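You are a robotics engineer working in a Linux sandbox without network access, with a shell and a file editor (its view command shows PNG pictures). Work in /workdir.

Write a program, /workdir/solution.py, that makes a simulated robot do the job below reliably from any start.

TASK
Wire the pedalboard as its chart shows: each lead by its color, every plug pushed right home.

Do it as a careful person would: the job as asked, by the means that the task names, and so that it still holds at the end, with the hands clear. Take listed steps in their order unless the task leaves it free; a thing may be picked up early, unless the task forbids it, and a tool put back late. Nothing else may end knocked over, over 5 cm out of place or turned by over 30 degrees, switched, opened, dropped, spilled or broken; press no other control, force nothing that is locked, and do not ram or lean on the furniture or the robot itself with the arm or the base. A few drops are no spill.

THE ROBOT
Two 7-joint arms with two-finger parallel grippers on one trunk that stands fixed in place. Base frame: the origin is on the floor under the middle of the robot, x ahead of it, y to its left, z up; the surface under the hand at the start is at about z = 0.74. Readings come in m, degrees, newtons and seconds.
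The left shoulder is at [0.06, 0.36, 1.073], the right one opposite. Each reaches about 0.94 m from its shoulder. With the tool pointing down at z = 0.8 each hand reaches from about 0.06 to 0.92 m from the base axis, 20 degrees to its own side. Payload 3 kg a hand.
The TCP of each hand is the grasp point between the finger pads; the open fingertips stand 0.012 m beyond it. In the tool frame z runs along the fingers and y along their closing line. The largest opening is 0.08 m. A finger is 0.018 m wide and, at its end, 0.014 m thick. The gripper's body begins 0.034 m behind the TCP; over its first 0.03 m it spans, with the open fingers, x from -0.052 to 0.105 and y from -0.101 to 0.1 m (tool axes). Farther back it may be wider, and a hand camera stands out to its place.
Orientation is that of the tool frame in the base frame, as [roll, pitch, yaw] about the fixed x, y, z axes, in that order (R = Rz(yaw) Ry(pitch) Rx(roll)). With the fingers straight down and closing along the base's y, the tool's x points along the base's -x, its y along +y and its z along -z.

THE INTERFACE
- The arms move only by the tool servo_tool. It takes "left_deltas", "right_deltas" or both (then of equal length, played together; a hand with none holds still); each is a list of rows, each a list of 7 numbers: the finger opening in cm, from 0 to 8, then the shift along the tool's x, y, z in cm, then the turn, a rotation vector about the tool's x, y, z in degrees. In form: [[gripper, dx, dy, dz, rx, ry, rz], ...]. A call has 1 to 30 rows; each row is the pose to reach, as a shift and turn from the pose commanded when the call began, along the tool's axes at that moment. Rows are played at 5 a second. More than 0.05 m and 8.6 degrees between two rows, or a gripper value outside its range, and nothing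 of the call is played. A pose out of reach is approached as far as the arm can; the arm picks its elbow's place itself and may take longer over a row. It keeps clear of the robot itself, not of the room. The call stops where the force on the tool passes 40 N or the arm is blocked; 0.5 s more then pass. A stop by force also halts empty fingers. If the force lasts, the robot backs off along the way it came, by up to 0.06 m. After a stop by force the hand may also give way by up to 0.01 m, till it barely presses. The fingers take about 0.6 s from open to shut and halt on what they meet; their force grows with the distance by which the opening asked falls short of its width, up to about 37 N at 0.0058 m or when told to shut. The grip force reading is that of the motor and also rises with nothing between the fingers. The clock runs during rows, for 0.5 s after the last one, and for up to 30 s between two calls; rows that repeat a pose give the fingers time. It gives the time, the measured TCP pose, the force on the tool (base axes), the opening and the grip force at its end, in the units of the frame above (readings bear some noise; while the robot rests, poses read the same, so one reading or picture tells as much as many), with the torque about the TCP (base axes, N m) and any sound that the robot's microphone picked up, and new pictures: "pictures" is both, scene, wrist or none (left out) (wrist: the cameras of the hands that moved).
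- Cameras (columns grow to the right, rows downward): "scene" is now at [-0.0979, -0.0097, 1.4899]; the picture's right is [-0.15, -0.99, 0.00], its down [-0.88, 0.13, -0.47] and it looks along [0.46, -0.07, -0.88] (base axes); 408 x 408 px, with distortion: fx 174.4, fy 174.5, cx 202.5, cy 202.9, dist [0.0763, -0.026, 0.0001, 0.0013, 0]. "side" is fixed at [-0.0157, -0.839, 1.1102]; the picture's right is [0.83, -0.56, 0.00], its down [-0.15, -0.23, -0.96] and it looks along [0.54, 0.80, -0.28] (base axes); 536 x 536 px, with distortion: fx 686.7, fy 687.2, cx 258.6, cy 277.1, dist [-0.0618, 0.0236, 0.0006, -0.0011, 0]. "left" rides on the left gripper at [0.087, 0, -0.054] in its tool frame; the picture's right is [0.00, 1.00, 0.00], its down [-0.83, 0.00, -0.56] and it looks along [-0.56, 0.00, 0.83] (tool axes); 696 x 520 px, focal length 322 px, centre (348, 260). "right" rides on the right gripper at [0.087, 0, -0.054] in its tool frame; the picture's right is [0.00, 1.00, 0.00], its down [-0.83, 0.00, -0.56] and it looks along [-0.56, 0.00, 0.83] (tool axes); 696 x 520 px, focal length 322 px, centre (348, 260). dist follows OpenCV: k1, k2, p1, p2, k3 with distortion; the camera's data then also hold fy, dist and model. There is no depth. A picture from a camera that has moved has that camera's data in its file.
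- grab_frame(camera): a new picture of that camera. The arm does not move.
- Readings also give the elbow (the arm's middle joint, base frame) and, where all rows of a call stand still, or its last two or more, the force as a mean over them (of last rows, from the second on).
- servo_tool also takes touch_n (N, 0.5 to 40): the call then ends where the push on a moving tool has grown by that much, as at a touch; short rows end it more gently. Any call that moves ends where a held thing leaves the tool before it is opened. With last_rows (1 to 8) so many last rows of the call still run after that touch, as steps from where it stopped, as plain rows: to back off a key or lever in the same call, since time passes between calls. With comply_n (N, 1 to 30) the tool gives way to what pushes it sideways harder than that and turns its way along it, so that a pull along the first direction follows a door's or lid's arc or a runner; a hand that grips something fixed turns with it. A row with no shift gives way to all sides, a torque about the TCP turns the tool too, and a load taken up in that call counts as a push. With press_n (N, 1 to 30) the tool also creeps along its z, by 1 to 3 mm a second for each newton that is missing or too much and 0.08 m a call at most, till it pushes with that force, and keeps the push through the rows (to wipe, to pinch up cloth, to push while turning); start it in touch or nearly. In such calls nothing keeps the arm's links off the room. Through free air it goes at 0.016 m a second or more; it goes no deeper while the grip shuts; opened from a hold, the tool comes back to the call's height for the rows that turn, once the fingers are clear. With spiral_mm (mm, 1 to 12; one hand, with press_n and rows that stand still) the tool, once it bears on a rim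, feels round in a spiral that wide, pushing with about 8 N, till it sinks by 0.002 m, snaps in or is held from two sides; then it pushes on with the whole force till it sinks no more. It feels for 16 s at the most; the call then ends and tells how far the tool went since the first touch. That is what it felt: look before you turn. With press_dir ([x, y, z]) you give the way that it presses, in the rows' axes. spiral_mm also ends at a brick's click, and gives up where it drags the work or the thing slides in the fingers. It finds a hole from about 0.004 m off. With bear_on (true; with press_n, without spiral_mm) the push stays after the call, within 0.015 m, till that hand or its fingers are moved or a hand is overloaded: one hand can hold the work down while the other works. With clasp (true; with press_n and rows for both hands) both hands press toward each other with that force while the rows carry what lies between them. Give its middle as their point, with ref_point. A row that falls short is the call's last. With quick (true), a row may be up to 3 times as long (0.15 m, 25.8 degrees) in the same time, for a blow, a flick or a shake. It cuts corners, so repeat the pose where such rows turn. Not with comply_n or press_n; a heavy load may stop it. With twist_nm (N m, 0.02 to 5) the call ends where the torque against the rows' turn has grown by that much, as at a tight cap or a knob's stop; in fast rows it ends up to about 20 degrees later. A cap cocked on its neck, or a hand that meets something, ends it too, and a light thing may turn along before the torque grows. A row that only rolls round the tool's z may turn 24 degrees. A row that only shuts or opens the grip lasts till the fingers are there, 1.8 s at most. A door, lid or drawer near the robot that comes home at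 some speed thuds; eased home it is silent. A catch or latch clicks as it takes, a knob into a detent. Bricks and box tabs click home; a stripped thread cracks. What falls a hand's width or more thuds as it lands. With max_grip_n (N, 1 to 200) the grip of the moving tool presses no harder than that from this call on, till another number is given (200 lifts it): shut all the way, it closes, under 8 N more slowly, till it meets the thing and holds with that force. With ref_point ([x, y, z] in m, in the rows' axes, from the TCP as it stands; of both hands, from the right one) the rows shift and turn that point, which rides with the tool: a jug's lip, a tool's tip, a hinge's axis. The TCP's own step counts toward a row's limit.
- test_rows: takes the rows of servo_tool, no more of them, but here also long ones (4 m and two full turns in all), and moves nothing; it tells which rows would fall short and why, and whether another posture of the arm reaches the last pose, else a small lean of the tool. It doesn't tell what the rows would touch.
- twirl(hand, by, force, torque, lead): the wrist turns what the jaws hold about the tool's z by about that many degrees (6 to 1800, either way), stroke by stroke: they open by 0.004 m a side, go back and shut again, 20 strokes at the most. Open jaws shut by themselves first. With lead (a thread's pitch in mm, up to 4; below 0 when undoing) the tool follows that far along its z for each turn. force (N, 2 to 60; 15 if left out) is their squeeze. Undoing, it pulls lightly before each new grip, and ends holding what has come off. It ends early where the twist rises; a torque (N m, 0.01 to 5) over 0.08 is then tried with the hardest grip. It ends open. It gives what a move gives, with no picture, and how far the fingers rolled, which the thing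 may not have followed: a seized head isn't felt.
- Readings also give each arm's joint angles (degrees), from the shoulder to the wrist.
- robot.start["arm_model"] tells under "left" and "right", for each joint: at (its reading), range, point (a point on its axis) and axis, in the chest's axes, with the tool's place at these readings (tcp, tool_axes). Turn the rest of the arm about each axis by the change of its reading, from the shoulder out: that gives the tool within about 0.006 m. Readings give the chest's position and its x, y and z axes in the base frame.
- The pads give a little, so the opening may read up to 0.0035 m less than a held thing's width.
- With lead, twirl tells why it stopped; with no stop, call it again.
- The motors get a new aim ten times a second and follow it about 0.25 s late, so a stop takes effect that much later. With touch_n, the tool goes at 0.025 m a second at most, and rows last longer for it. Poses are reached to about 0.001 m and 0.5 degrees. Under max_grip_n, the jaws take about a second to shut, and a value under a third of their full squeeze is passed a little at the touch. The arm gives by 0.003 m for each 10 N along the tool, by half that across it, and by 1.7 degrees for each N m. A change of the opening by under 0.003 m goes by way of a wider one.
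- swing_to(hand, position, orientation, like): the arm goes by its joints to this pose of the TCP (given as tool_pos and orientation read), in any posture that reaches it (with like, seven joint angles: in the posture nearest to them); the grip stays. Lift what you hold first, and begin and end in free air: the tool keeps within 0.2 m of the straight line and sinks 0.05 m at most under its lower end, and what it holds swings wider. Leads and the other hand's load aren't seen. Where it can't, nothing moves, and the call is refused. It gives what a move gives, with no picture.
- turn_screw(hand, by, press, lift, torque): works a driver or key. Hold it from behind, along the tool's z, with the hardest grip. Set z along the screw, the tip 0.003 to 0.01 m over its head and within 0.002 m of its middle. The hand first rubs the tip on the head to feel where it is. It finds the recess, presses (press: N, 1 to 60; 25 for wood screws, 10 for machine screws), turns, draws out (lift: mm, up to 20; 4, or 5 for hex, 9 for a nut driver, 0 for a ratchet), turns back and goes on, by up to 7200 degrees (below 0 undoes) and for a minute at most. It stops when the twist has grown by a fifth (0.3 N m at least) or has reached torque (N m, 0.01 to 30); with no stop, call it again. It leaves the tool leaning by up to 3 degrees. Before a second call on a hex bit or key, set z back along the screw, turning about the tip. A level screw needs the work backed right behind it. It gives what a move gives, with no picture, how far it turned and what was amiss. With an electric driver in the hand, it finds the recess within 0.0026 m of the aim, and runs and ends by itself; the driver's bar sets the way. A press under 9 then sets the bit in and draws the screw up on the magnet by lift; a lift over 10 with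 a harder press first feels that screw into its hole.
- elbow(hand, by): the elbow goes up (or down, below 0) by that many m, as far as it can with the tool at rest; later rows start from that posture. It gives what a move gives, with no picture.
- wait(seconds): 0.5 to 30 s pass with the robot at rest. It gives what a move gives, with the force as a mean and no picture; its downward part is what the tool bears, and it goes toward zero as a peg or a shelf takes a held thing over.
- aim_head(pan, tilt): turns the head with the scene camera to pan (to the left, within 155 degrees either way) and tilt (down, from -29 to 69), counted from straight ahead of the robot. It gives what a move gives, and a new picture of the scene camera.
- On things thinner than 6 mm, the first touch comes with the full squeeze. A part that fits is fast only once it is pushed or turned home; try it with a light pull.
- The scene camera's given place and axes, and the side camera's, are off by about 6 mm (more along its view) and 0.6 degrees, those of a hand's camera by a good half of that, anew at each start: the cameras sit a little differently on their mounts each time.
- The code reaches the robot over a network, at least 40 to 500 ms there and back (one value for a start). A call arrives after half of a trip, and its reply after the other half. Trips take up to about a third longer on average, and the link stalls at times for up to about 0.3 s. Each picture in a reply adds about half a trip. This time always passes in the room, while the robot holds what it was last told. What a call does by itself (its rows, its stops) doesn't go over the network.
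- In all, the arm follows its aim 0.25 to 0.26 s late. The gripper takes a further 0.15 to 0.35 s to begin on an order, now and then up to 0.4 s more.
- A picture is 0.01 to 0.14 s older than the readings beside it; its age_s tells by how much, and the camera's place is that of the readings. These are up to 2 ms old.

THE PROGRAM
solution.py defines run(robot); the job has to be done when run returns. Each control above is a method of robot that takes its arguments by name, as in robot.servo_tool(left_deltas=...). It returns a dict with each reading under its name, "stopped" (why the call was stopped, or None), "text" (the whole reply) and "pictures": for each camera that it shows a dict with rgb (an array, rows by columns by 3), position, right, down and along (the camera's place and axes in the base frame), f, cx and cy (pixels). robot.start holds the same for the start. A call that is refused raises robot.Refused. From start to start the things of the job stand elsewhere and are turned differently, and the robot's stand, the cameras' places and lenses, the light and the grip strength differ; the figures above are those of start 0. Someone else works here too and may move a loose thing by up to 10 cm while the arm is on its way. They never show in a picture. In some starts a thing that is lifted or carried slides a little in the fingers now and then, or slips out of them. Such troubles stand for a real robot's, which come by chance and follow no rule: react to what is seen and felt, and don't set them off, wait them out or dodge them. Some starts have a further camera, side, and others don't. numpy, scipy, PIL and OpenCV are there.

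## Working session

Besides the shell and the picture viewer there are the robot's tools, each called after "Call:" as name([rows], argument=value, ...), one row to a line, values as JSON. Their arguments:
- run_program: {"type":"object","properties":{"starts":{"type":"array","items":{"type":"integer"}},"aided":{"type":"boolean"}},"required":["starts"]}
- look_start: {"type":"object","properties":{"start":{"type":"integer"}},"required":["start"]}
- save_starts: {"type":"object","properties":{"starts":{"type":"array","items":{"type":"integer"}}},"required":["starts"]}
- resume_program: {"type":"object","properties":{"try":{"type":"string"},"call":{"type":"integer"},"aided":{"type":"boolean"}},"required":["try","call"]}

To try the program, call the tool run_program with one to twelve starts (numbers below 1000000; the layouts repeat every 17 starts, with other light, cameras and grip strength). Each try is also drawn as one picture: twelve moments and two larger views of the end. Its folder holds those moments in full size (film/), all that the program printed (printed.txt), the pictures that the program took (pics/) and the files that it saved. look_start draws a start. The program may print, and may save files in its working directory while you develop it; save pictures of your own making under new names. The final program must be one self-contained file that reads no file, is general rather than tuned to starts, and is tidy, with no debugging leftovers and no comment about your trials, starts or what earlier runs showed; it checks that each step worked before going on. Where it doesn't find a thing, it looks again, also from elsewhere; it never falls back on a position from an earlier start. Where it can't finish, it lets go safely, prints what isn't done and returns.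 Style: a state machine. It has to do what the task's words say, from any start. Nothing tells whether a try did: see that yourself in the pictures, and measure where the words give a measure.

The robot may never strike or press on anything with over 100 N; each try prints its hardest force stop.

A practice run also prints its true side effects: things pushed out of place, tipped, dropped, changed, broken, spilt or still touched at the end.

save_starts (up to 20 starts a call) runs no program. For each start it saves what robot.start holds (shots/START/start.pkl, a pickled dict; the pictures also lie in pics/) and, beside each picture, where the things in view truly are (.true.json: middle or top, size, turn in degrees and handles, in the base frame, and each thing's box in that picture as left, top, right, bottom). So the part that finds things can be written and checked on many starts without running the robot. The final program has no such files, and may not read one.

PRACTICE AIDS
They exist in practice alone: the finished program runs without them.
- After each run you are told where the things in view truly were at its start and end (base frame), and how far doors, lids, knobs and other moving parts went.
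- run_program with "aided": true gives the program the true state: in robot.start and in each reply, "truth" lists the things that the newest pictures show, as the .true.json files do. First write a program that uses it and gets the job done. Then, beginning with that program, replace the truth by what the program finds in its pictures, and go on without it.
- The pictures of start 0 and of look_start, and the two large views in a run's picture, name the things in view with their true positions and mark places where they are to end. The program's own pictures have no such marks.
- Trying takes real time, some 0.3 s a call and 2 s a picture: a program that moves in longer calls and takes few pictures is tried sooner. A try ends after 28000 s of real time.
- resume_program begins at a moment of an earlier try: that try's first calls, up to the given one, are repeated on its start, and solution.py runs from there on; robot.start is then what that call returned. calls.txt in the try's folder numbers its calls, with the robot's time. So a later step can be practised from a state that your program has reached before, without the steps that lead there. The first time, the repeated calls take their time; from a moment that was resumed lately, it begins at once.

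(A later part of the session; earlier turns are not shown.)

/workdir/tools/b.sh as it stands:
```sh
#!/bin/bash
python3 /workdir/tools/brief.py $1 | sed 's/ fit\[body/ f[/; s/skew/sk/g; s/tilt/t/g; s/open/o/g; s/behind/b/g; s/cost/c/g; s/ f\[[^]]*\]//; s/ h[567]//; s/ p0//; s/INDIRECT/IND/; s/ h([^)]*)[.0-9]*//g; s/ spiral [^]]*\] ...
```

Call:
run_program(starts=[71,72,73,75,77,82,83,68,95,91])

```text
start 71: the program ran to its end; ended at 1419 s after 418 calls; force stops 0; side effects: none; picture: runs/026_start71/film.png
truly, at the start (base frame, m): orange lead middle [0.359, 0.192, 0.744]; orange plug middle [0.372, 0.316, 0.747], turned -5.0 degrees; orange plug middle [0.347, 0.068, 0.747], turned 176.0 degrees; white lead middle [0.358, -0.016, 0.743]; white plug middle [0.4, 0.148, 0.746], turned 161.0 degrees; white plug middle [0.34, -0.186, 0.745], turned -7.0 degrees; blue lead middle [0.42, 0.191, 0.743]; blue plug middle [0.42, 0.381, 0.747], turned 119.0 degrees; blue plug middle [0.421, 0.002, 0.747], turned 80.0 degrees; red lead middle [0.391, 0.095, 0.744]; red plug middle [0.455, 0.291, 0.746], turned 162.0 degrees; red plug middle [0.329, -0.101, 0.746], turned -21.0 degrees; green lead middle [0.467, 0.257, 0.744]; green plug middle [0.473, 0.381, 0.747], turned 177.0 degrees; green plug middle [0.463, 0.132, 0.747], turned -1.0 degrees; purple lead middle [0.487, 0.051, 0.743]
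truly, at the end (base frame, m): orange lead middle [0.457, 0.237, 0.78]; orange plug middle [0.533, 0.261, 0.786], turned 87.0 degrees; orange plug middle [0.533, 0.216, 0.786], turned -92.0 degrees; white lead middle [0.441, 0.104, 0.773]; white plug middle [0.526, 0.184, 0.786], turned 55.0 degrees; white plug middle [0.528, 0.029, 0.786], turned -91.0 degrees; blue lead middle [0.437, 0.066, 0.77]; blue plug middle [0.535, -0.02, 0.786], turned 56.0 degrees; blue plug middle [0.534, 0.154, 0.786], turned 92.0 degrees; red lead middle [0.436, -0.047, 0.763]; red plug middle [0.527, 0.067, 0.786], turned 91.0 degrees; red plug middle [0.529, -0.158, 0.786], turned 92.0 degrees; green lead middle [0.46, -0.102, 0.78]; green plug middle [0.536, -0.127, 0.786], turned 90.0 degrees; green plug middle [0.536, -0.082, 0.786], turned 90.0 degrees; purple lead middle [0.446, 0.029, 0.763]
The pedalboard is wired as its chart shows.

start 72: the program ran to its end; ended at 1209 s after 412 calls; force stops 0; side effects: none; picture: runs/026_start72/film.png
truly, at the start (base frame, m): orange lead middle [0.379, -0.006, 0.744]; orange plug middle [0.382, 0.118, 0.747], turned -1.0 degrees; orange plug middle [0.375, -0.13, 0.747], turned 177.0 degrees; white lead middle [0.419, -0.117, 0.743]; white plug middle [0.431, 0.054, 0.745], turned 175.0 degrees; white plug middle [0.408, -0.288, 0.745], turned -3.0 degrees; blue lead middle [0.453, 0.011, 0.743]; blue plug middle [0.443, 0.2, 0.747], turned 131.0 degrees; blue plug middle [0.462, -0.178, 0.747], turned 151.0 degrees; red lead middle [0.541, -0.006, 0.743]; red plug middle [0.569, 0.198, 0.745], turned 171.0 degrees; red plug middle [0.515, -0.211, 0.745], turned -6.0 degrees; green lead middle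 [0.506, 0.1, 0.744]; green plug middle [0.51, 0.225, 0.747], turned 178.0 degrees; green plug middle [0.504, -0.024, 0.747], turned -1.0 degrees; purple lead middle [0.578, -0.161, 0.743]
truly, at the end (base frame, m): orange lead middle [0.538, 0.092, 0.779]; orange plug middle [0.614, 0.116, 0.786], turned -89.0 degrees; orange plug middle [0.614, 0.071, 0.786], turned -92.0 degrees; white lead middle [0.52, -0.038, 0.773]; white plug middle [0.607, 0.04, 0.786], turned 81.0 degrees; white plug middle [0.605, -0.116, 0.786], turned -94.0 degrees; blue lead middle [0.519, -0.084, 0.765]; blue plug middle [0.614, 0.008, 0.786], turned 88.0 degrees; blue plug middle [0.612, -0.165, 0.786], turned -98.0 degrees; red lead middle [0.513, -0.19, 0.762]; red plug middle [0.604, -0.303, 0.786], turned -91.0 degrees; red plug middle [0.606, -0.078, 0.786], turned -90.0 degrees; green lead middle [0.535, -0.246, 0.78]; green plug middle [0.61, -0.227, 0.786], turned 89.0 degrees; green plug middle [0.611, -0.273, 0.786], turned 92.0 degrees; purple lead middle [0.522, -0.119, 0.766]
The pedalboard is wired as its chart shows.

start 73: the program ran to its end; ended at 1270 s after 400 calls; force stops 0; side effects: none; picture: runs/026_start73/film.png
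truly, at the start (base frame, m): orange lead middle [0.45, 0.158, 0.744]; orange plug middle [0.467, 0.281, 0.747], turned -7.0 degrees; orange plug middle [0.431, 0.034, 0.747], turned 171.0 degrees; white lead middle [0.495, -0.111, 0.743]; white plug middle [0.482, 0.06, 0.745], turned -177.0 degrees; white plug middle [0.509, -0.282, 0.745], turned 6.0 degrees; blue lead middle [0.507, 0.105, 0.743]; blue plug middle [0.507, 0.294, 0.747], turned 148.0 degrees; blue plug middle [0.507, -0.084, 0.747], turned 129.0 degrees; red lead middle [0.538, 0.113, 0.743]; red plug middle [0.539, 0.319, 0.745], turned 179.0 degrees; red plug middle [0.539, -0.093, 0.745], turned 1.0 degrees; green lead middle [0.62, 0.133, 0.744]; green plug middle [0.615, 0.257, 0.747], turned -178.0 degrees; green plug middle [0.626, 0.008, 0.747], turned 3.0 degrees; purple lead middle [0.586, -0.045, 0.743]
truly, at the end (base frame, m): orange lead middle [0.582, 0.211, 0.781]; orange plug middle [0.656, 0.241, 0.786], turned -75.0 degrees; orange plug middle [0.66, 0.196, 0.786], turned -86.0 degrees; white lead middle [0.576, 0.079, 0.773]; white plug middle [0.654, 0.164, 0.786], turned 58.0 degrees; white plug middle [0.668, 0.009, 0.786], turned -90.0 degrees; blue lead middle [0.574, 0.039, 0.77]; blue plug middle [0.679, -0.039, 0.786], turned -77.0 degrees; blue plug middle [0.665, 0.134, 0.786], turned 96.0 degrees; red lead middle [0.581, -0.075, 0.761]; red plug middle [0.665, 0.047, 0.786], turned -84.0 degrees; red plug middle [0.683, -0.177, 0.786], turned -96.0 degrees; green lead middle [0.611, -0.128, 0.78]; green plug middle [0.688, -0.146, 0.786], turned -84.0 degrees; green plug middle [0.684, -0.101, 0.786], turned -86.0 degrees; purple lead middle [0.587, 0.001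, 0.763]
The pedalboard is wired as its chart shows.

start 75: the program ran to its end; ended at 1020 s after 354 calls; force stops 0; side effects: none; picture: runs/026_start75/film.png
truly, at the start (base frame, m): orange lead middle [0.386, 0.137, 0.744]; orange plug middle [0.393, 0.262, 0.747], turned -3.0 degrees; orange plug middle [0.376, 0.013, 0.747], turned 175.0 degrees; white lead middle [0.407, -0.029, 0.743]; white plug middle [0.428, 0.141, 0.745], turned 172.0 degrees; blue lead middle [0.457, 0.055, 0.743]; blue plug middle [0.457, 0.244, 0.747], turned 148.0 degrees; blue plug middle [0.457, -0.134, 0.747], turned 129.0 degrees; red lead middle [0.528, 0.086, 0.743]; red plug middle [0.558, 0.29, 0.745], turned 171.0 degrees; red plug middle [0.499, -0.118, 0.745], turned -7.0 degrees; green lead middle [0.514, 0.136, 0.744]; green plug middle [0.52, 0.261, 0.747], turned 177.0 degrees; green plug middle [0.511, 0.012, 0.747], turned -1.0 degrees; purple lead middle [0.538, -0.065, 0.743]; purple plug middle [0.544, 0.106, 0.745], turned 177.0 degrees
truly, at the end (base frame, m): orange lead middle [0.548, 0.206, 0.781]; orange plug middle [0.626, 0.223, 0.786], turned -95.0 degrees; orange plug middle [0.622, 0.178, 0.786], turned -96.0 degrees; white lead middle [0.519, 0.079, 0.774]; white plug middle [0.612, 0.148, 0.786], turned 83.0 degrees; white plug middle [0.597, -0.007, 0.786], turned -95.0 degrees; blue lead middle [0.511, 0.039, 0.771]; blue plug middle [0.6, -0.057, 0.786], turned -93.0 degrees; blue plug middle [0.616, 0.116, 0.786], turned 86.0 degrees; red lead middle [0.5, -0.072, 0.76]; red plug middle [0.58, -0.193, 0.786], turned 83.0 degrees; red plug middle [0.601, 0.031, 0.786], turned 85.0 degrees; green lead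 middle [0.517, -0.129, 0.78]; green plug middle [0.59, -0.163, 0.786], turned 84.0 degrees; green plug middle [0.594, -0.118, 0.786], turned 84.0 degrees; purple lead middle [0.517, -0.003, 0.762]
The pedalboard is wired as its chart shows.

start 77: the program ran to its end; ended at 1039 s after 325 calls; force stops 0; side effects: none; picture: runs/026_start77/film.png
truly, at the start (base frame, m): orange lead middle [0.403, 0.149, 0.744]; orange plug middle [0.42, 0.273, 0.747], turned -9.0 degrees; orange plug middle [0.39, 0.025, 0.747], turned 175.0 degrees; white lead middle [0.418, -0.074, 0.743]; white plug middle [0.446, 0.094, 0.745], turned 167.0 degrees; white plug middle [0.415, -0.245, 0.745], turned 3.0 degrees; blue lead middle [0.457, 0.105, 0.743]; blue plug middle [0.457, 0.295, 0.747], turned 36.0 degrees; blue plug middle [0.457, -0.084, 0.747], turned 150.0 degrees; red lead middle [0.492, -0.076, 0.743]; red plug middle [0.49, 0.131, 0.745], turned 180.0 degrees; red plug middle [0.496, -0.282, 0.745], turned 2.0 degrees; green lead middle [0.517, 0.155, 0.744]; green plug middle [0.518, 0.28, 0.747], turned 179.0 degrees; green plug middle [0.518, 0.031, 0.747], turned 1.0 degrees; purple lead middle [0.53, -0.028, 0.743]
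truly, at the end (base frame, m): orange lead middle [0.545, 0.26, 0.779]; orange plug middle [0.619, 0.231, 0.786], turned 84.0 degrees; orange plug middle [0.623, 0.276, 0.786], turned -98.0 degrees; white lead middle [0.517, 0.128, 0.772]; white plug middle [0.608, 0.201, 0.786], turned 85.0 degrees; white plug middle [0.594, 0.046, 0.786], turned 85.0 degrees; blue lead middle [0.507, 0.092, 0.77]; blue plug middle [0.613, 0.17, 0.786], turned -96.0 degrees; blue plug middle [0.596, -0.004, 0.786], turned -95.0 degrees; red lead middle [0.495, -0.021, 0.759]; red plug middle [0.597, 0.084, 0.786], turned -94.0 degrees; red plug middle [0.576, -0.14, 0.786], turned -178.0 degrees; green lead middle [0.513, -0.077, 0.78]; green plug middle [0.586, -0.11, 0.786], turned 84.0 degrees; green plug middle [0.59, -0.065, 0.786], turned 84.0 degrees; purple lead middle [0.512, 0.047, 0.763]
The pedalboard is wired as its chart shows.

start 82: the program ran to its end; ended at 1926 s after 647 calls; force stops 0; side effects: none; picture: runs/026_start82/film.png
truly, at the start (base frame, m): orange lead middle [0.41, 0.2, 0.744]; orange plug middle [0.421, 0.324, 0.747], turned -5.0 degrees; orange plug middle [0.399, 0.076, 0.747], turned 176.0 degrees; white lead middle [0.415, -0.009, 0.743]; white plug middle [0.428, 0.162, 0.745], turned 171.0 degrees; white plug middle [0.413, -0.18, 0.745], turned 0.0 degrees; blue lead middle [0.463, 0.193, 0.744]; blue plug middle [0.47, 0.382, 0.747], turned -5.0 degrees; blue plug middle [0.47, 0.004, 0.747], turned -177.0 degrees; red lead middle [0.509, 0.025, 0.744]; red plug middle [0.561, 0.221, 0.747], turned -176.0 degrees; red plug middle [0.508, -0.179, 0.745], turned 8.0 degrees; green lead middle [0.528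, 0.197, 0.744]; green plug middle [0.532, 0.322, 0.747], turned 178.0 degrees; green plug middle [0.527, 0.073, 0.747], turned 0.0 degrees; purple lead middle [0.538, 0.024, 0.743]
truly, at the end (base frame, m): orange lead middle [0.566, 0.273, 0.779]; orange plug middle [0.645, 0.286, 0.786], turned -97.0 degrees; orange plug middle [0.638, 0.241, 0.786], turned -99.0 degrees; white lead middle [0.531, 0.143, 0.766]; white plug middle [0.602, 0.057, 0.785], turned 79.0 degrees; white plug middle [0.626, 0.211, 0.786], turned 88.0 degrees; blue lead middle [0.52, 0.108, 0.767]; blue plug middle [0.629, 0.18, 0.786], turned -95.0 degrees; blue plug middle [0.602, 0.008, 0.786], turned 82.0 degrees; red lead middle [0.55, -0.021, 0.773]; red plug middle [0.547, 0.079, 0.749], turned -31.0 degrees; red plug middle [0.574, -0.127, 0.786], turned 85.0 degrees; green lead middle [0.516, -0.062, 0.779]; green plug middle [0.586, -0.098, 0.786], turned -97.0 degrees; green plug middle [0.593, -0.053, 0.786], turned 82.0 degrees; purple lead middle [0.523, 0.066, 0.761]
Not done: the red lead's plug was not seen to be right home in the jack 12 V.

start 83: the program ran to its end; ended at 1795 s after 547 calls; force stops 0; side effects: none; picture: runs/026_start83/film.png
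truly, at the start (base frame, m): orange lead middle [0.36, 0.169, 0.744]; orange plug middle [0.364, 0.294, 0.747], turned -1.0 degrees; orange plug middle [0.354, 0.045, 0.747], turned 177.0 degrees; white lead middle [0.378, -0.017, 0.743]; white plug middle [0.385, 0.154, 0.745], turned 177.0 degrees; white plug middle [0.373, -0.189, 0.745], turned -1.0 degrees; blue lead middle [0.407, 0.105, 0.743]; blue plug middle [0.407, 0.295, 0.747], turned 148.0 degrees; blue plug middle [0.407, -0.084, 0.747], turned 129.0 degrees; red lead middle [0.441, 0.119, 0.743]; red plug middle [0.44, 0.325, 0.745], turned 179.0 degrees; red plug middle [0.443, -0.087, 0.745], turned 2.0 degrees; green lead middle [0.468, 0.192, 0.744]; green plug middle [0.476, 0.317, 0.747], turned 176.0 degrees; green plug middle [0.462, 0.068, 0.747], turned -2.0 degrees; purple lead middle [0.492, -0.029, 0.743]
truly, at the end (base frame, m): orange lead middle [0.46, 0.217, 0.779]; orange plug middle [0.535, 0.196, 0.786], turned -87.0 degrees; orange plug middle [0.535, 0.242, 0.786], turned -92.0 degrees; white lead middle [0.443, 0.082, 0.773]; white plug middle [0.53, 0.009, 0.786], turned 89.0 degrees; white plug middle [0.528, 0.165, 0.786], turned -93.0 degrees; blue lead middle [0.426, 0.029, 0.761]; blue plug middle [0.499, -0.089, 0.747], turned 92.0 degrees; blue plug middle [0.523, 0.135, 0.785], turned 90.0 degrees; red lead middle [0.438, -0.065, 0.761]; red plug middle [0.529, 0.047, 0.786], turned -87.0 degrees; red plug middle [0.531, -0.177, 0.786], turned -90.0 degrees; green lead middle [0.464, -0.117, 0.781]; green plug middle [0.538, -0.147, 0.786], turned 91.0 degrees; green plug middle [0.538, -0.101, 0.786], turned 89.0 degrees; purple lead middle [0.449, 0.0, 0.761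]
Not done: the blue lead's plug is not in the jack tremolo out.
Not done: the blue lead's plug is not in the jack chorus in.

start 68: the program ran to its end; ended at 2481 s after 580 calls; force stops 0; side effects: none; picture: runs/026_start68/film.png
truly, at the start (base frame, m): orange lead middle [0.287, 0.031, 0.744]; orange plug middle [0.281, 0.156, 0.747], turned 3.0 degrees; orange plug middle [0.292, -0.093, 0.747], turned -178.0 degrees; white lead middle [0.316, -0.12, 0.743]; white plug middle [0.32, 0.051, 0.745], turned 178.0 degrees; white plug middle [0.314, -0.291, 0.745], turned 0.0 degrees; blue lead middle [0.352, -0.054, 0.743]; blue plug middle [0.347, 0.136, 0.747], turned 140.0 degrees; blue plug middle [0.357, -0.243, 0.747], turned 135.0 degrees; red lead middle [0.39, -0.17, 0.743]; red plug middle [0.373, 0.036, 0.745], turned -176.0 degrees; red plug middle [0.408, -0.375, 0.745], turned 6.0 degrees; green lead middle [0.482, -0.056, 0.746]; green plug middle [0.477, 0.069, 0.747], turned 1.0 degrees; green plug middle [0.494, -0.18, 0.747], turned -170.0 degrees; purple lead middle [0.468, -0.186, 0.743]
truly, at the end (base frame, m): orange lead middle [0.287, 0.031, 0.744]; orange plug middle [0.281, 0.156, 0.747], turned 3.0 degrees; orange plug middle [0.292, -0.093, 0.747], turned -178.0 degrees; white lead middle [0.318, -0.12, 0.743]; white plug middle [0.32, 0.051, 0.746], turned 178.0 degrees; white plug middle [0.314, -0.291, 0.745], turned 0.0 degrees; blue lead middle [0.354, -0.053, 0.744]; blue plug middle [0.347, 0.136, 0.747], turned 180.0 degrees; blue plug middle [0.369, -0.242, 0.747], turned 6.0 degrees; red lead middle [0.354, -0.033, 0.745]; red plug middle [0.416, 0.156, 0.745], turned 148.0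 degrees; red plug middle [0.355, -0.236, 0.745], turned 3.0 degrees; green lead middle [0.439, -0.255, 0.782]; green plug middle [0.514, -0.287, 0.786], turned 87.0 degrees; green plug middle [0.516, -0.242, 0.786], turned 86.0 degrees; purple lead middle [0.435, -0.128, 0.762]
Not done: the orange lead's plug is not in the jack fuzz out.
Not done: the orange lead's plug is not in the jack tremolo in.
Not done: the blue lead's plug is not in the jack tremolo out.
Not done: the blue lead's plug is not in the jack chorus in.
Not done: the white lead's plug is not in the jack tremolo DC.
Not done: the white lead's plug is not in the jack 18 V.
Not done: the red lead's plug is not in the jack 12 V.
Not done: the red lead's plug is not in the jack delay DC.

start 95: the program ran to its end; ended at 1183 s after 367 calls; force stops 0; side effects: none; picture: runs/026_start95/film.png
truly, at the start (base frame, m): orange lead middle [0.438, 0.213, 0.744]; orange plug middle [0.431, 0.337, 0.747], turned 4.0 degrees; orange plug middle [0.443, 0.089, 0.747], turned -178.0 degrees; white lead middle [0.452, 0.081, 0.743]; white plug middle [0.464, 0.252, 0.745], turned 177.0 degrees; white plug middle [0.441, -0.09, 0.745], turned -3.0 degrees; blue lead middle [0.482, 0.144, 0.743]; blue plug middle [0.469, 0.333, 0.747], turned 23.0 degrees; blue plug middle [0.494, -0.045, 0.747], turned 173.0 degrees; red lead middle [0.53, 0.189, 0.743]; red plug middle [0.515, 0.394, 0.745], turned -175.0 degrees; red plug middle [0.508, -0.014, 0.745], turned -12.0 degrees; green lead middle [0.572, 0.215, 0.744]; green plug middle [0.586, 0.339, 0.747], turned 173.0 degrees; green plug middle [0.561, 0.091, 0.747], turned -4.0 degrees; purple lead middle [0.572, 0.005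, 0.743]
truly, at the end (base frame, m): orange lead middle [0.56, 0.302, 0.78]; orange plug middle [0.637, 0.323, 0.786], turned -91.0 degrees; orange plug middle [0.635, 0.278, 0.786], turned -93.0 degrees; white lead middle [0.54, 0.17, 0.77]; white plug middle [0.626, 0.247, 0.786], turned -89.0 degrees; white plug middle [0.62, 0.091, 0.786], turned 90.0 degrees; blue lead middle [0.532, 0.132, 0.767]; blue plug middle [0.626, 0.042, 0.786], turned 82.0 degrees; blue plug middle [0.632, 0.216, 0.786], turned 89.0 degrees; red lead middle [0.526, 0.024, 0.761]; red plug middle [0.622, 0.129, 0.786], turned 76.0 degrees; red plug middle [0.613, -0.096, 0.786], turned -93.0 degrees; green lead middle [0.546, -0.042, 0.784]; green plug middle [0.622, -0.065, 0.786], turned -92.0 degrees; green plug middle [0.623, -0.02, 0.786], turned -91.0 degrees; purple lead middle [0.54, 0.093, 0.762]
The pedalboard is wired as its chart shows.

start 91: the program ran to its end; ended at 1169 s after 372 calls; force stops 0; side effects: none; picture: runs/026_start91/film.png
truly, at the start (base frame, m): orange lead middle [0.352, 0.072, 0.745]; orange plug middle [0.353, 0.197, 0.747], turned 179.0 degrees; orange plug middle [0.367, -0.051, 0.747], turned 7.0 degrees; white lead middle [0.337, -0.089, 0.743]; white plug middle [0.322, 0.081, 0.745], turned -176.0 degrees; white plug middle [0.355, -0.26, 0.745], turned 6.0 degrees; blue lead middle [0.4, 0.066, 0.743]; blue plug middle [0.392, 0.255, 0.747], turned 141.0 degrees; blue plug middle [0.409, -0.123, 0.747], turned 137.0 degrees; red lead middle [0.464, 0.063, 0.743]; red plug middle [0.456, 0.269, 0.745], turned -179.0 degrees; red plug middle [0.474, -0.143, 0.745], turned 4.0 degrees; green lead middle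 [0.506, 0.127, 0.744]; green plug middle [0.502, 0.251, 0.747], turned -178.0 degrees; green plug middle [0.513, 0.003, 0.747], turned 3.0 degrees; purple lead middle [0.489, -0.086, 0.743]
truly, at the end (base frame, m): orange lead middle [0.466, 0.154, 0.779]; orange plug middle [0.539, 0.185, 0.786], turned 87.0 degrees; orange plug middle [0.543, 0.139, 0.786], turned -86.0 degrees; white lead middle [0.461, 0.023, 0.773]; white plug middle [0.539, 0.108, 0.786], turned 90.0 degrees; white plug middle [0.553, -0.047, 0.786], turned -84.0 degrees; blue lead middle [0.459, -0.018, 0.769]; blue plug middle [0.564, -0.096, 0.786], turned 90.0 degrees; blue plug middle [0.549, 0.078, 0.786], turned 97.0 degrees; red lead middle [0.469, -0.132, 0.76]; red plug middle [0.569, -0.234, 0.786], turned 94.0 degrees; red plug middle [0.549, -0.01, 0.786], turned 96.0 degrees; green lead middle [0.496, -0.183, 0.779]; green plug middle [0.57, -0.157, 0.786], turned -85.0 degrees; green plug middle [0.574, -0.202, 0.786], turned -86.0 degrees; purple lead middle [0.471, -0.057, 0.764]
The pedalboard is wired as its chart shows.
```

```bash
cd /workdir; for s in 68 83 82; do tools/b.sh 026_start$s 230; done; grep -l TROUBLE runs/026*/log.txt
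```

```text
##### 026_start68
 67: L green 11 (d34 y-82 yaw-78 s1.00) [sk-64 t24 o71 b-3 z16 c3.3] shut 12.4 LAY_DOWN place [-150. -225.] -90.0 1.7
 136: L green 11 IND (d151 y-239 yaw-92 s0.99) [cable sk0 z14 c6.1] cable 0.80 [0. 0. 0.] shut 3.8 LAY_DOWN place [-150. -270.] -90.0 0.7
 198: L green 11 IND (d159 y-271 yaw-92 s0.98) [cable sk0 z14 c6.1] cable 0.81 [0. 0. 0.] shut 4.1 LAY_DOWN place [-180. -255.] -90.0 1.3
 270: L green 11 IND (d189 y-29 yaw-265 s1.00) [sk-43 z17 c3.2] shut 12.4 LAY_DOWN place [-140. -30.] 70.0 0.4
 354: L green 11 IND (d144 y-28 yaw-283 s1.00) [sk-58 z17 c3.8] shut 12.5 LAY_DOWN place [-140. 15.] 70.0 0.4
 437: L green 11 IND (d141 y15 yaw-288 s1.00) [sk-64 z17 c4.1] shut 12.9 LAY_DOWN place [-140. 60.] 70.0 0.5
 522: L green 11 IND (d140 y59 yaw-288 s1.00) [sk-64 z17 c5.1] shut 12.2 LAY_DOWN place [-140. 150.] 90.0 0.8
 602: L green 11 (d140 y168 yaw81 s1.00) [sk0 z14 c0.0] shut 12.4 P31/14*
 714: R green 10 (d160 y-54 yaw104 s1.00) [sk0 z17 c1.5] down True [-0.3 0.5 3.3] [-0.5 0.4 2.] shut 12.2 P31/16*
 788: R purple 9 (d51 y74 yaw84 s1.00) [sk64 t14 o68 b-3 z15 c3.0] shut 9.9 P10/23*
 912: R purple 5 (d140 y145 yaw84 s0.99) [sk0 z14 c0.0] shut 10.1 P9/22*
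 990: L red 12 IND (d169 y105 yaw82 s1.00) [sk0 z14 c1.5] shut 10.2 LAY_DOWN place [-140. 120.] 70.0 0.4
 1075: L red 12 IND (d140 y121 yaw69 s1.00) [sk0 z14 c0.0] shut 10.1 LAY_DOWN place [-140. 150.] 70.0 0.3
 1157: L red 12 IND (d139 y152 yaw71 s1.00) [sk0 z14 c0.0] shut 9.7 LAY_DOWN place [-150. 180.] 70.0 0.2
 1237: L red 12 IND (d150 y182 yaw71 s1.00) [sk0 z14 c0.0] shut 9.9 LAY_DOWN place [-140. 210.] 70.0 0.2
 1313: L red 12 IND (d140 y211 yaw68 s0.98) [sk0 z14 c0.0] shut 10.0 LAY_DOWN place [-150. 240.] 70.0 0.2
 1384: L red 12 IND (d150 y243 yaw71 s1.00) [sk0 z14 c0.0] shut 9.9 LAY_DOWN place [-140. 210.] 70.0 0.7
 1451: L red 12 IND (d140 y211 yaw69 s0.99) [sk0 z14 c0.0] shut 10.0 LAY_DOWN place [-140. 240.] 70.0 0.2
 1528: L red 12 IND (d138 y243 yaw69 s1.00) [sk0 z14 c0.0] shut 9.7 LAY_DOWN place [-170. 240.] 70.0 0.5
 1605: L red 12 IND (d165 y242 yaw69 s1.00) [sk0 z14 c0.0] shut 10.1 LAY_DOWN place [-130. 240.] 70.0 0.4
 1689: L red 12 IND (d129 y241 yaw68 s1.00) [sk0 z14 c0.0] shut 10.2 LAY_DOWN place [-160. 240.] 70.0 0.2
 1768: L red 12 IND (d157 y240 yaw69 s1.00) [sk0 z14 c0.0] shut 10.0 LAY_DOWN place [-130. 240.] 70.0 0.6
 1851: L red 12 IND (d130 y242 yaw68 s1.00) [sk0 z14 c0.0] shut 10.2 LAY_DOWN place [-160. 240.] 70.0 0.2
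 1932: L red 12 IND (d159 y242 yaw68 s0.99) [sk0 z14 c0.0] shut 10.0 LAY_DOWN place [-130. 240.] 70.0 0.4
 2010: L red 12 IND (d130 y245 yaw65 s1.00) [sk0 z14 c0.0] shut 10.3 LAY_DOWN place [-160. 240.] 70.0 0.3
 2093: L red 12 IND (d159 y241 yaw68 s0.99) [sk0 z14 c0.0] shut 10.4 LAY_DOWN place [-130. 240.] 70.0 0.5
 2169: L red 12 IND (d130 y243 yaw65 s0.99) [sk0 z14 c0.0] shut 9.9 LAY_DOWN place [-160. 240.] 70.0 0.3
 2249: L red 12 IND (d158 y242 yaw68 s1.00) [sk0 z14 c0.0] shut 10.3 LAY_DOWN place [-130. 240.] 70.0 0.6
 2324: L red 12 IND (d132 y240 yaw64 s1.00) [sk0 z14 c0.0] shut 10.0 LAY_DOWN place [-160. 240.] 70.0 0.4
 2398: L red 12 IND (d159 y242 yaw66 s1.00) [sk0 z14 c0.0] shut 9.9 LAY_DOWN place [-130. 240.] 70.0 0.4
 end 2481
##### 026_start83
 60: L green 11 (d65 y262 yaw86 s0.91) [sk58 t14 o62 b-2 z16 c2.6] shut 12.1 LAY_DOWN place [-130. -210.] -70.0 4.0
 135: L green 11 (d130 y-227 yaw-76 s0.91) [sk0 z14 c0.0] shut 12.6 P32/10*
 202: L green 10 (d122 y-65 yaw53 s0.91) [sk0 z17 c1.5] down True [0.5 -0.8 0.6] [-0.3 0. 1.2] shut 12.7 GIVE_UP_JACK LAY_DOWN place [-100. -195.] -10.0 2.5
 265: L green 10 IND (d94 y-192 yaw-41 s0.92) [sk0 z14 c0.0] shut 12.9 lifted False 12.9 over 0.00 [3. 0.5 -3.2] PUT_BACK FAILED
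 316: L green 10 (d85 y-159 yaw-9 s0.99) [sk0 z14 c1.0] shut 12.5 P29/18*
 379: R purple 5 IND (d28 y95 yaw82 s1.00) [rake sk0 t24 o0 b39 z16 c4.5] cable 0.65 [-0.5 0. 0.] RAKE
 416: L purple 5 (d109 y-246 yaw-102 s0.85) [sk0 z15 c0.6] shut 9.9 P10/19*
 509: L purple 9 (d178 y-203 yaw-85 s0.90) [sk0 z17 c2.8] shut 9.8 P11/16*
 572: L red 6 (d102 y281 yaw78 s0.91) [sk24 z14 c1.0] shut 9.9 P10/18*
 697: R red 12 IND (d7 y-318 yaw-56 s0.97) [rake sk0 t24 o0 b69 z16 c4.8] cable 0.69 [-0.5 0. 0.] down True [-0. 0.1 2.2] [1.3 0.1 1.8] RAKE
 733: R red 12 (d61 y-311 yaw-42 s0.99) [sk-24 z15 c1.0] shut 10.3 sp snap P8/21
 796: L blue 8 (d136 y236 yaw89 s0.99) [sk12 z15 c0.5] shut 12.1 P31/14*
 900: R blue 4 (d147 y189 yaw85 s0.98) [sk0 z14 c0.0] shut 12.8 sp P24/24
 seats{4: 11.0} !! jack 4 is empty 977: L blue 8 (d15 y-87 h46 yaw0 s0.00) [seated sk0 z50 c0.0] shut 12.4 conveyed False 12.8 [0.7 3.5 -5.3] GIVE_UP_JACK LAY_DOWN place [-140. -285.] -90.0 1.9 conveyed False 12.9 [1.7 2.4 -5.7] P
 1071: L white 3 (d169 y-235 yaw-91 s0.93) [sk0 z14 c0.0] shut 9.9 P9/22*
 1168: L white 7 IND (d150 y-156 yaw-91 s0.87) [cable sk0 z14 c4.6] cable 0.77 [0. 0. 0.] shut 3.1 LAY_DOWN place [-170. -105.] -70.0 1.1 conveyed False 3.1 [3. -2.2 -1.4] PUT_BACK FAILED
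 seats{12: 2.5} 1220: L red 12 (d14 y-225 h46 yaw0 s0.00) [seated sk0 z50 c0.0] shut 10.1 P10/13 P10/20 P10/25
 1259: L white 7 (d156 y-153 yaw-96 s0.87) [sk43 z14 c2.0] shut 10.2 P9/22*
 1333: R blue 4 IND (d11 y74 yaw-1 s0.98) [cable sk0 t24 o18 b43 z16 c5.7] cable 0.00 [0. 0. 0.] FAILED
 1353: L orange 1 (d188 y7 yaw-94 s1.00) [sk0 z15 c0.0] shut 12.6 P31/16*
 1468: L orange 2 (d129 y38 yaw-91 s0.99) [sk-12 z17 c2.3] shut 12.5 P31/15*
 seats{3: 1.8} 1543: R blue 4 IND (d12 y73 yaw-2 s0.99) [cable sk0 t24 o18 b63 z16 c5.5] cable 0.00 [0. 0. 0.] FAILED
 1562: L blue 4 IND (d12 y74 yaw-1 s0.99) [cable sk0 t14 o18 b83 z16 c5.5] cable 0.86 [-6. 6. 0.] down True [0.3 0.1 1.6] [0.7 0.3 0.9] shut 4.2 lifted False 4.2 over 0.00 [2.2 1.1 -1.6] PUT_BACK FAILED
 1611: L blue 4 IND (d12 y74 yaw-2 s0.96) [cable sk0 z14 c5.8] cable 0.00 [0. 0. 0.] FAILED
 1630: R blue 4 IND (d12 y74 yaw-2 s0.99) [cable sk0 z14 c6.0] cable 0.84 [-6. 6. 0.] down True [0.7 0.5 2.2] [0.1 -0.8 1.2] shut 4.8 LAY_DOWN place [-150. -195.] -90.0 4.4 conveyed False 4.8 [5. 4.8 -3.4] PUT_BACK FAILED
 1689: L blue 4 IND (d13 y76 yaw1 s0.95) [cable sk0 t24 o13 b53 z17 c6.0] cable 0.00 [0. 0. 0.] FAILED
 1708: R blue 4 IND (d13 y74 yaw-4 s0.98) [cable sk0 z14 c6.1] cable 0.00 [0. 0. 0.] FAILED
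 1727: L blue 4 IND (d13 y76 yaw1 s0.97) [cable sk0 t24 o18 b93 z17 c6.2] cable 0.00 [0. 0. 0.] FAILED
 1748: R blue 4 IND (d13 y74 yaw-2 s0.97) [cable sk30 z14 c6.8] cable 0.00 [0. 0. 0.] FAILED
 1769: L blue 4 IND (d13 y76 yaw-1 s0.97) [cable sk51 z15 c7.6] cable 0.00 [0. 0. 0.] FAILED
 end 1795
##### 026_start82
 66: L red 12 (d70 y-288 yaw-74 s0.96) [sk34 z14 c1.5] shut 10.2 P11/17*
 185: L red 6 (d133 y118 yaw89 s1.00) [sk0 z16 c2.5] shut 10.0 P12/16*
 262: L green 11 (d125 y203 yaw94 s1.00) [sk0 z13 c0.0] shut 12.5 P31/16*
 368: R green 10 (d125 y-45 yaw87 s0.76) [sk0 z16 c7.5] shut 12.7 P29/19 P32/19 P36/20
 seats{10: 2.5} 443: L green 10 (d18 y-149 h46 yaw0 s0.00) [seated sk0 z50 c0.0] shut 12.3 P29/18 P32/19 P35/19
 seats{10: 2.8} 485: L green 10 (d18 y-149 h45 yaw0 s0.00) [seated sk0 z49 c0.0] shut 12.6 P28/18 P33/20
 seats{6: 2.3, 10: 2.5} 546: L red 6 (d14 y-0 h45 yaw0 s0.00) [seated sk0 z49 c0.0] shut 9.8 P9/17 P13/16
 seats{10: 2.3} 586: L green 10 (d17 y-149 h45 yaw0 s0.00) [seated sk0 z49 c0.0] shut 12.4 P30/16 P32/19
 seats{10: 2.5} 630: R purple 5 (d99 y90 yaw99 s0.99) [sk-34 z13 c1.6] shut 10.0 P11/17*
 seats{10: 2.3} 746: L purple 9 (d145 y-178 yaw-60 s0.90) [sk0 z14 c0.0] shut 10.1 P11/15*
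 seats{10: 2.3} 823: L blue 8 (d138 y-108 yaw-81 s1.00) [sk0 z13 c0.4] shut 12.6 P30/19 P32/19 P33/23 risen False over 0.00
 seats{6: 2.3, 10: 2.5, 8: 2.3} 910: L red 6 (d14 y-0 h45 yaw0 s0.00) [seated sk0 z49 c0.0] shut 9.8 P12/17*
 seats{10: None, 8: 2.3} 967: L blue 8 (d17 y-87 h45 yaw0 s0.00) [seated sk0 z49 c0.0] shut 12.4 P30/18 P33/19
 seats{10: None, 8: 2.5} 1011: L blue 8 (d18 y-87 h45 yaw0 s0.00) [seated sk0 z49 c0.0] shut 12.4 P31/18 P35/19
 seats{10: 2.8, 6: 1.8, 8: 2.3} 1120: L blue 8 (d17 y-87 h45 yaw0 s0.00) [seated sk0 z49 c0.0] shut 12.2 P29/18 P32/19
 seats{10: 3.3, 8: 2.5} 1162: L blue 4 (d195 y175 yaw99 s1.00) [sk0 z13 c0.0] shut 12.7 P31/17*
 seats{10: 3.0, 6: 2.0, 8: 2.8} 1242: L white 3 (d166 y-304 yaw-83 s0.95) [sk0 z13 c0.0] down True [0.4 -1.5 -0.3] [-0.1 0.5 -0.5] shut 10.4 P13/14*
 seats{10: 2.8, 6: 1.8, 8: 2.5} 1345: L white 3 (d12 y118 h45 yaw0 s0.00) [seated sk0 z49 c0.0] shut 10.2 P11/17*
 seats{10: 3.0, 6: 1.8, 8: 2.8} 1451: L white 7 (d166 y-145 yaw-97 s0.90) [sk0 z13 c0.0] shut 9.8 sp P8/22 P11/21* risen False over 0.00 risen False over 0.00 risen False over 0.00 risen False over 0.00 risen False over 0.00 risen
 seats{10: 2.8, 6: None, 8: 2.5, 7: 2.8} 1566: L white 7 (d14 y-38 h45 yaw0 s0.00) [seated sk0 z49 c0.0] shut 9.7 P11/17 P13/18
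 seats{10: 2.8, 6: None, 8: 2.8} 1609: L orange 1 (d233 y189 yaw94 s1.00) [sk0 z13 c0.0] shut 12.8 P31/14 P34/16*
 seats{10: 2.8, 6: None, 8: 2.8} 1709: L orange 2 (d196 y78 yaw-123 s0.99) [sk0 z13 c0.0] shut 12.7 P31/17*
 seats{10: 2.8, 6: None, 8: 2.8, 3: 2.0} 1790: L green 10 (d18 y-149 h45 yaw0 s0.00) [seated sk0 z49 c0.0] shut 12.3 P31/12*
 seats{6: None, 8: 3.0, 3: 1.8} 1831: L blue 8 (d18 y-87 h45 yaw0 s0.00) [seated sk0 z49 c0.0] shut 12.4 P31/12*
 seats{6: None, 3: 2.0, 7: 1.8}
 seats{6: None, 3: 1.8, 7: 1.8}
 seats{10: None, 9: None, 6: None, 8: None, 4: None, 3: None, 7: 1.8}
 seats{6: None, 3: 1.8, 7: 1.8}
 seats{6: None}
 seats{10: None, 9: None, 6: None, 8: None, 4: None, 3: None}
 seats{6: None, 3: 1.8} end 1926
```

```bash
cd /workdir && awk '/== approach t=900/,/== approach t=977/' runs/026_start83/log.txt | cut -c1-200; sed -n '/^def stands_out/,/^def /p' src/d_plugs.py; sed -n '/^def spot_jacks/,/^def adjust/p' src/b_board.py; python3 tools/show.py 026_start83 920-975 3 0.62
```

```text
== approach t=900
  >> right blue 4 True (d147 y189 h6 yaw85 p0 s0.98) [body skew0 tilt4 open27 behind2 z14 cost0.0]
== measure_plug t=909
   fit (d147 y189 h7 yaw84 p-1 s1.00) [body skew0 tilt3 open27 behind2 z14 cost0.0]
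== take t=913
   down False [ 0.3  0.  -0. ] [0.3 0.5 0.2]
   shut 12.8 [ 2.   0.   7.1 -3.7] [-0.2  0.  -0.1]
== lift t=926
   lifted True 12.8 over 0.00 [ 0.4 -0.4 -0.2]
   hold [ 1.2  0.1  6.8 -2.4] 0.91
== carry t=930
   conveyed True 12.8 [0.1 0.8 0.1]
== line_up t=938
   jacks [[1, 4, 7]] 0.07 [-0.3 -0.   0. ] -0.09
   hold [ 1.9  0.1  8.6 -6.2] 0.70
== enter t=940
   push 8.0 [1.5 0.8 0.1] [-1.1  0.5 -0.5]  True
   spiral 10.9 [-6.7  0.4 -0.5] 
== push_home t=955
   push 30.0 [24.5  0.6 -6.4] [-24.1  -6.4   6.7]  False
== release t=963
== withdraw t=965
   risen True over 0.00
== survey t=970
   jacks [[0, 1, 2, 3], [7, 13]] 0.18 [-0.  -0.2 -0. ] -0.03
   seats {11: -0.5, 10: -0.2, 5: 0.8, 9: 1.0, 6: 0.8, 12: 0.8, 8: -0.2, 4: 11.0}
   !! jack 4 is empty
   blue 4 (d9 y124 h6 yaw3 p0 s1.00) 0.0 None
== approach t=977
def stands_out(views, board, jack):
    """How far the plug in this jack stands out of it, told by the ends of its black cone; None if it doesn't show."""
    shape, normal = JACKS[jack][2], board.axes[:, 0]
    outs = np.arange(-0.003, shape.pin + 0.003, 0.00025)
    gaps = np.array([0.0006, 0.0012, 0.0018, 0.0024])[:, None, None]
    rear = board.jack(jack) - np.outer(shape.body - SINKS_IN + outs, normal)
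    for view in sorted(views, key=lambda view: np.linalg.norm(view.eye - rear[0])):
        facing = unit((view.eye - rear[0]) - (view.eye - rear[0]) @ normal * normal)
        light, steps = np.sqrt(view.image.max(-1)), []
        for edge, sense in ((rear + shape.cone_radius * facing, 1), (rear - shape.cone * normal + shape.cable_radius * facing, -1)):
            (bright, shown), (dark, also) = (view.sample(edge + side * gaps * normal, light) for side in (sense, -sense))
            steps.append(((bright - dark) * shown * also).mean(0))
        best = np.sum(steps, 0).argmax()
        if min(step[best] for step in steps) > 0.06:
            return float(outs[best])
    return None
def spot_jacks(view, board, reach, skip=()):
    """The jacks that show within `reach` of where they should be, as (index, pixel)."""
    step = 0.00025
    offsets = np.arange(-reach, reach + step / 2, step)
    found = []
    for index, (_, y, shape) in enumerate(JACKS):
        sight = board.jack(index) - view.eye
        if index in skip or np.linalg.norm(sight) > 0.36 or unit(sight) @ board.axes[:, 0] < 0.4:
            continue
        response = jack_response(view, board, shape, y + offsets, offsets)
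        i, j = np.unravel_index(response.argmax(), response.shape)
        if response[i, j] < 0.75 or not (0 < i < len(offsets) - 1 and 0 < j < len(offsets) - 1):
            continue
        across, down = response[i - 1:i + 2, j], response[i, j - 1:j + 2]
        if min(across.min(), down.min()) > 0:
            spot = [0.0, y + offsets[i] + step * vertex(across), offsets[j] + step * vertex(down)]
            found.append((index, view.project(board.to_base(spot))))
    return found


def vertex(three):
    """Where a parabola through three values peaks, from the middle one."""
    bend = three[0] - 2 * three[1] + three[2]
    return float(np.clip(0.5 * (three[0] - three[2]) / bend, -1, 1)) if bend < 0 else 0.0


def adjust(sightings, board, camera=None):
[('r', 'lift', 930), ('r', 'line_up', 940), ('r', 'withdraw', 970)]
```

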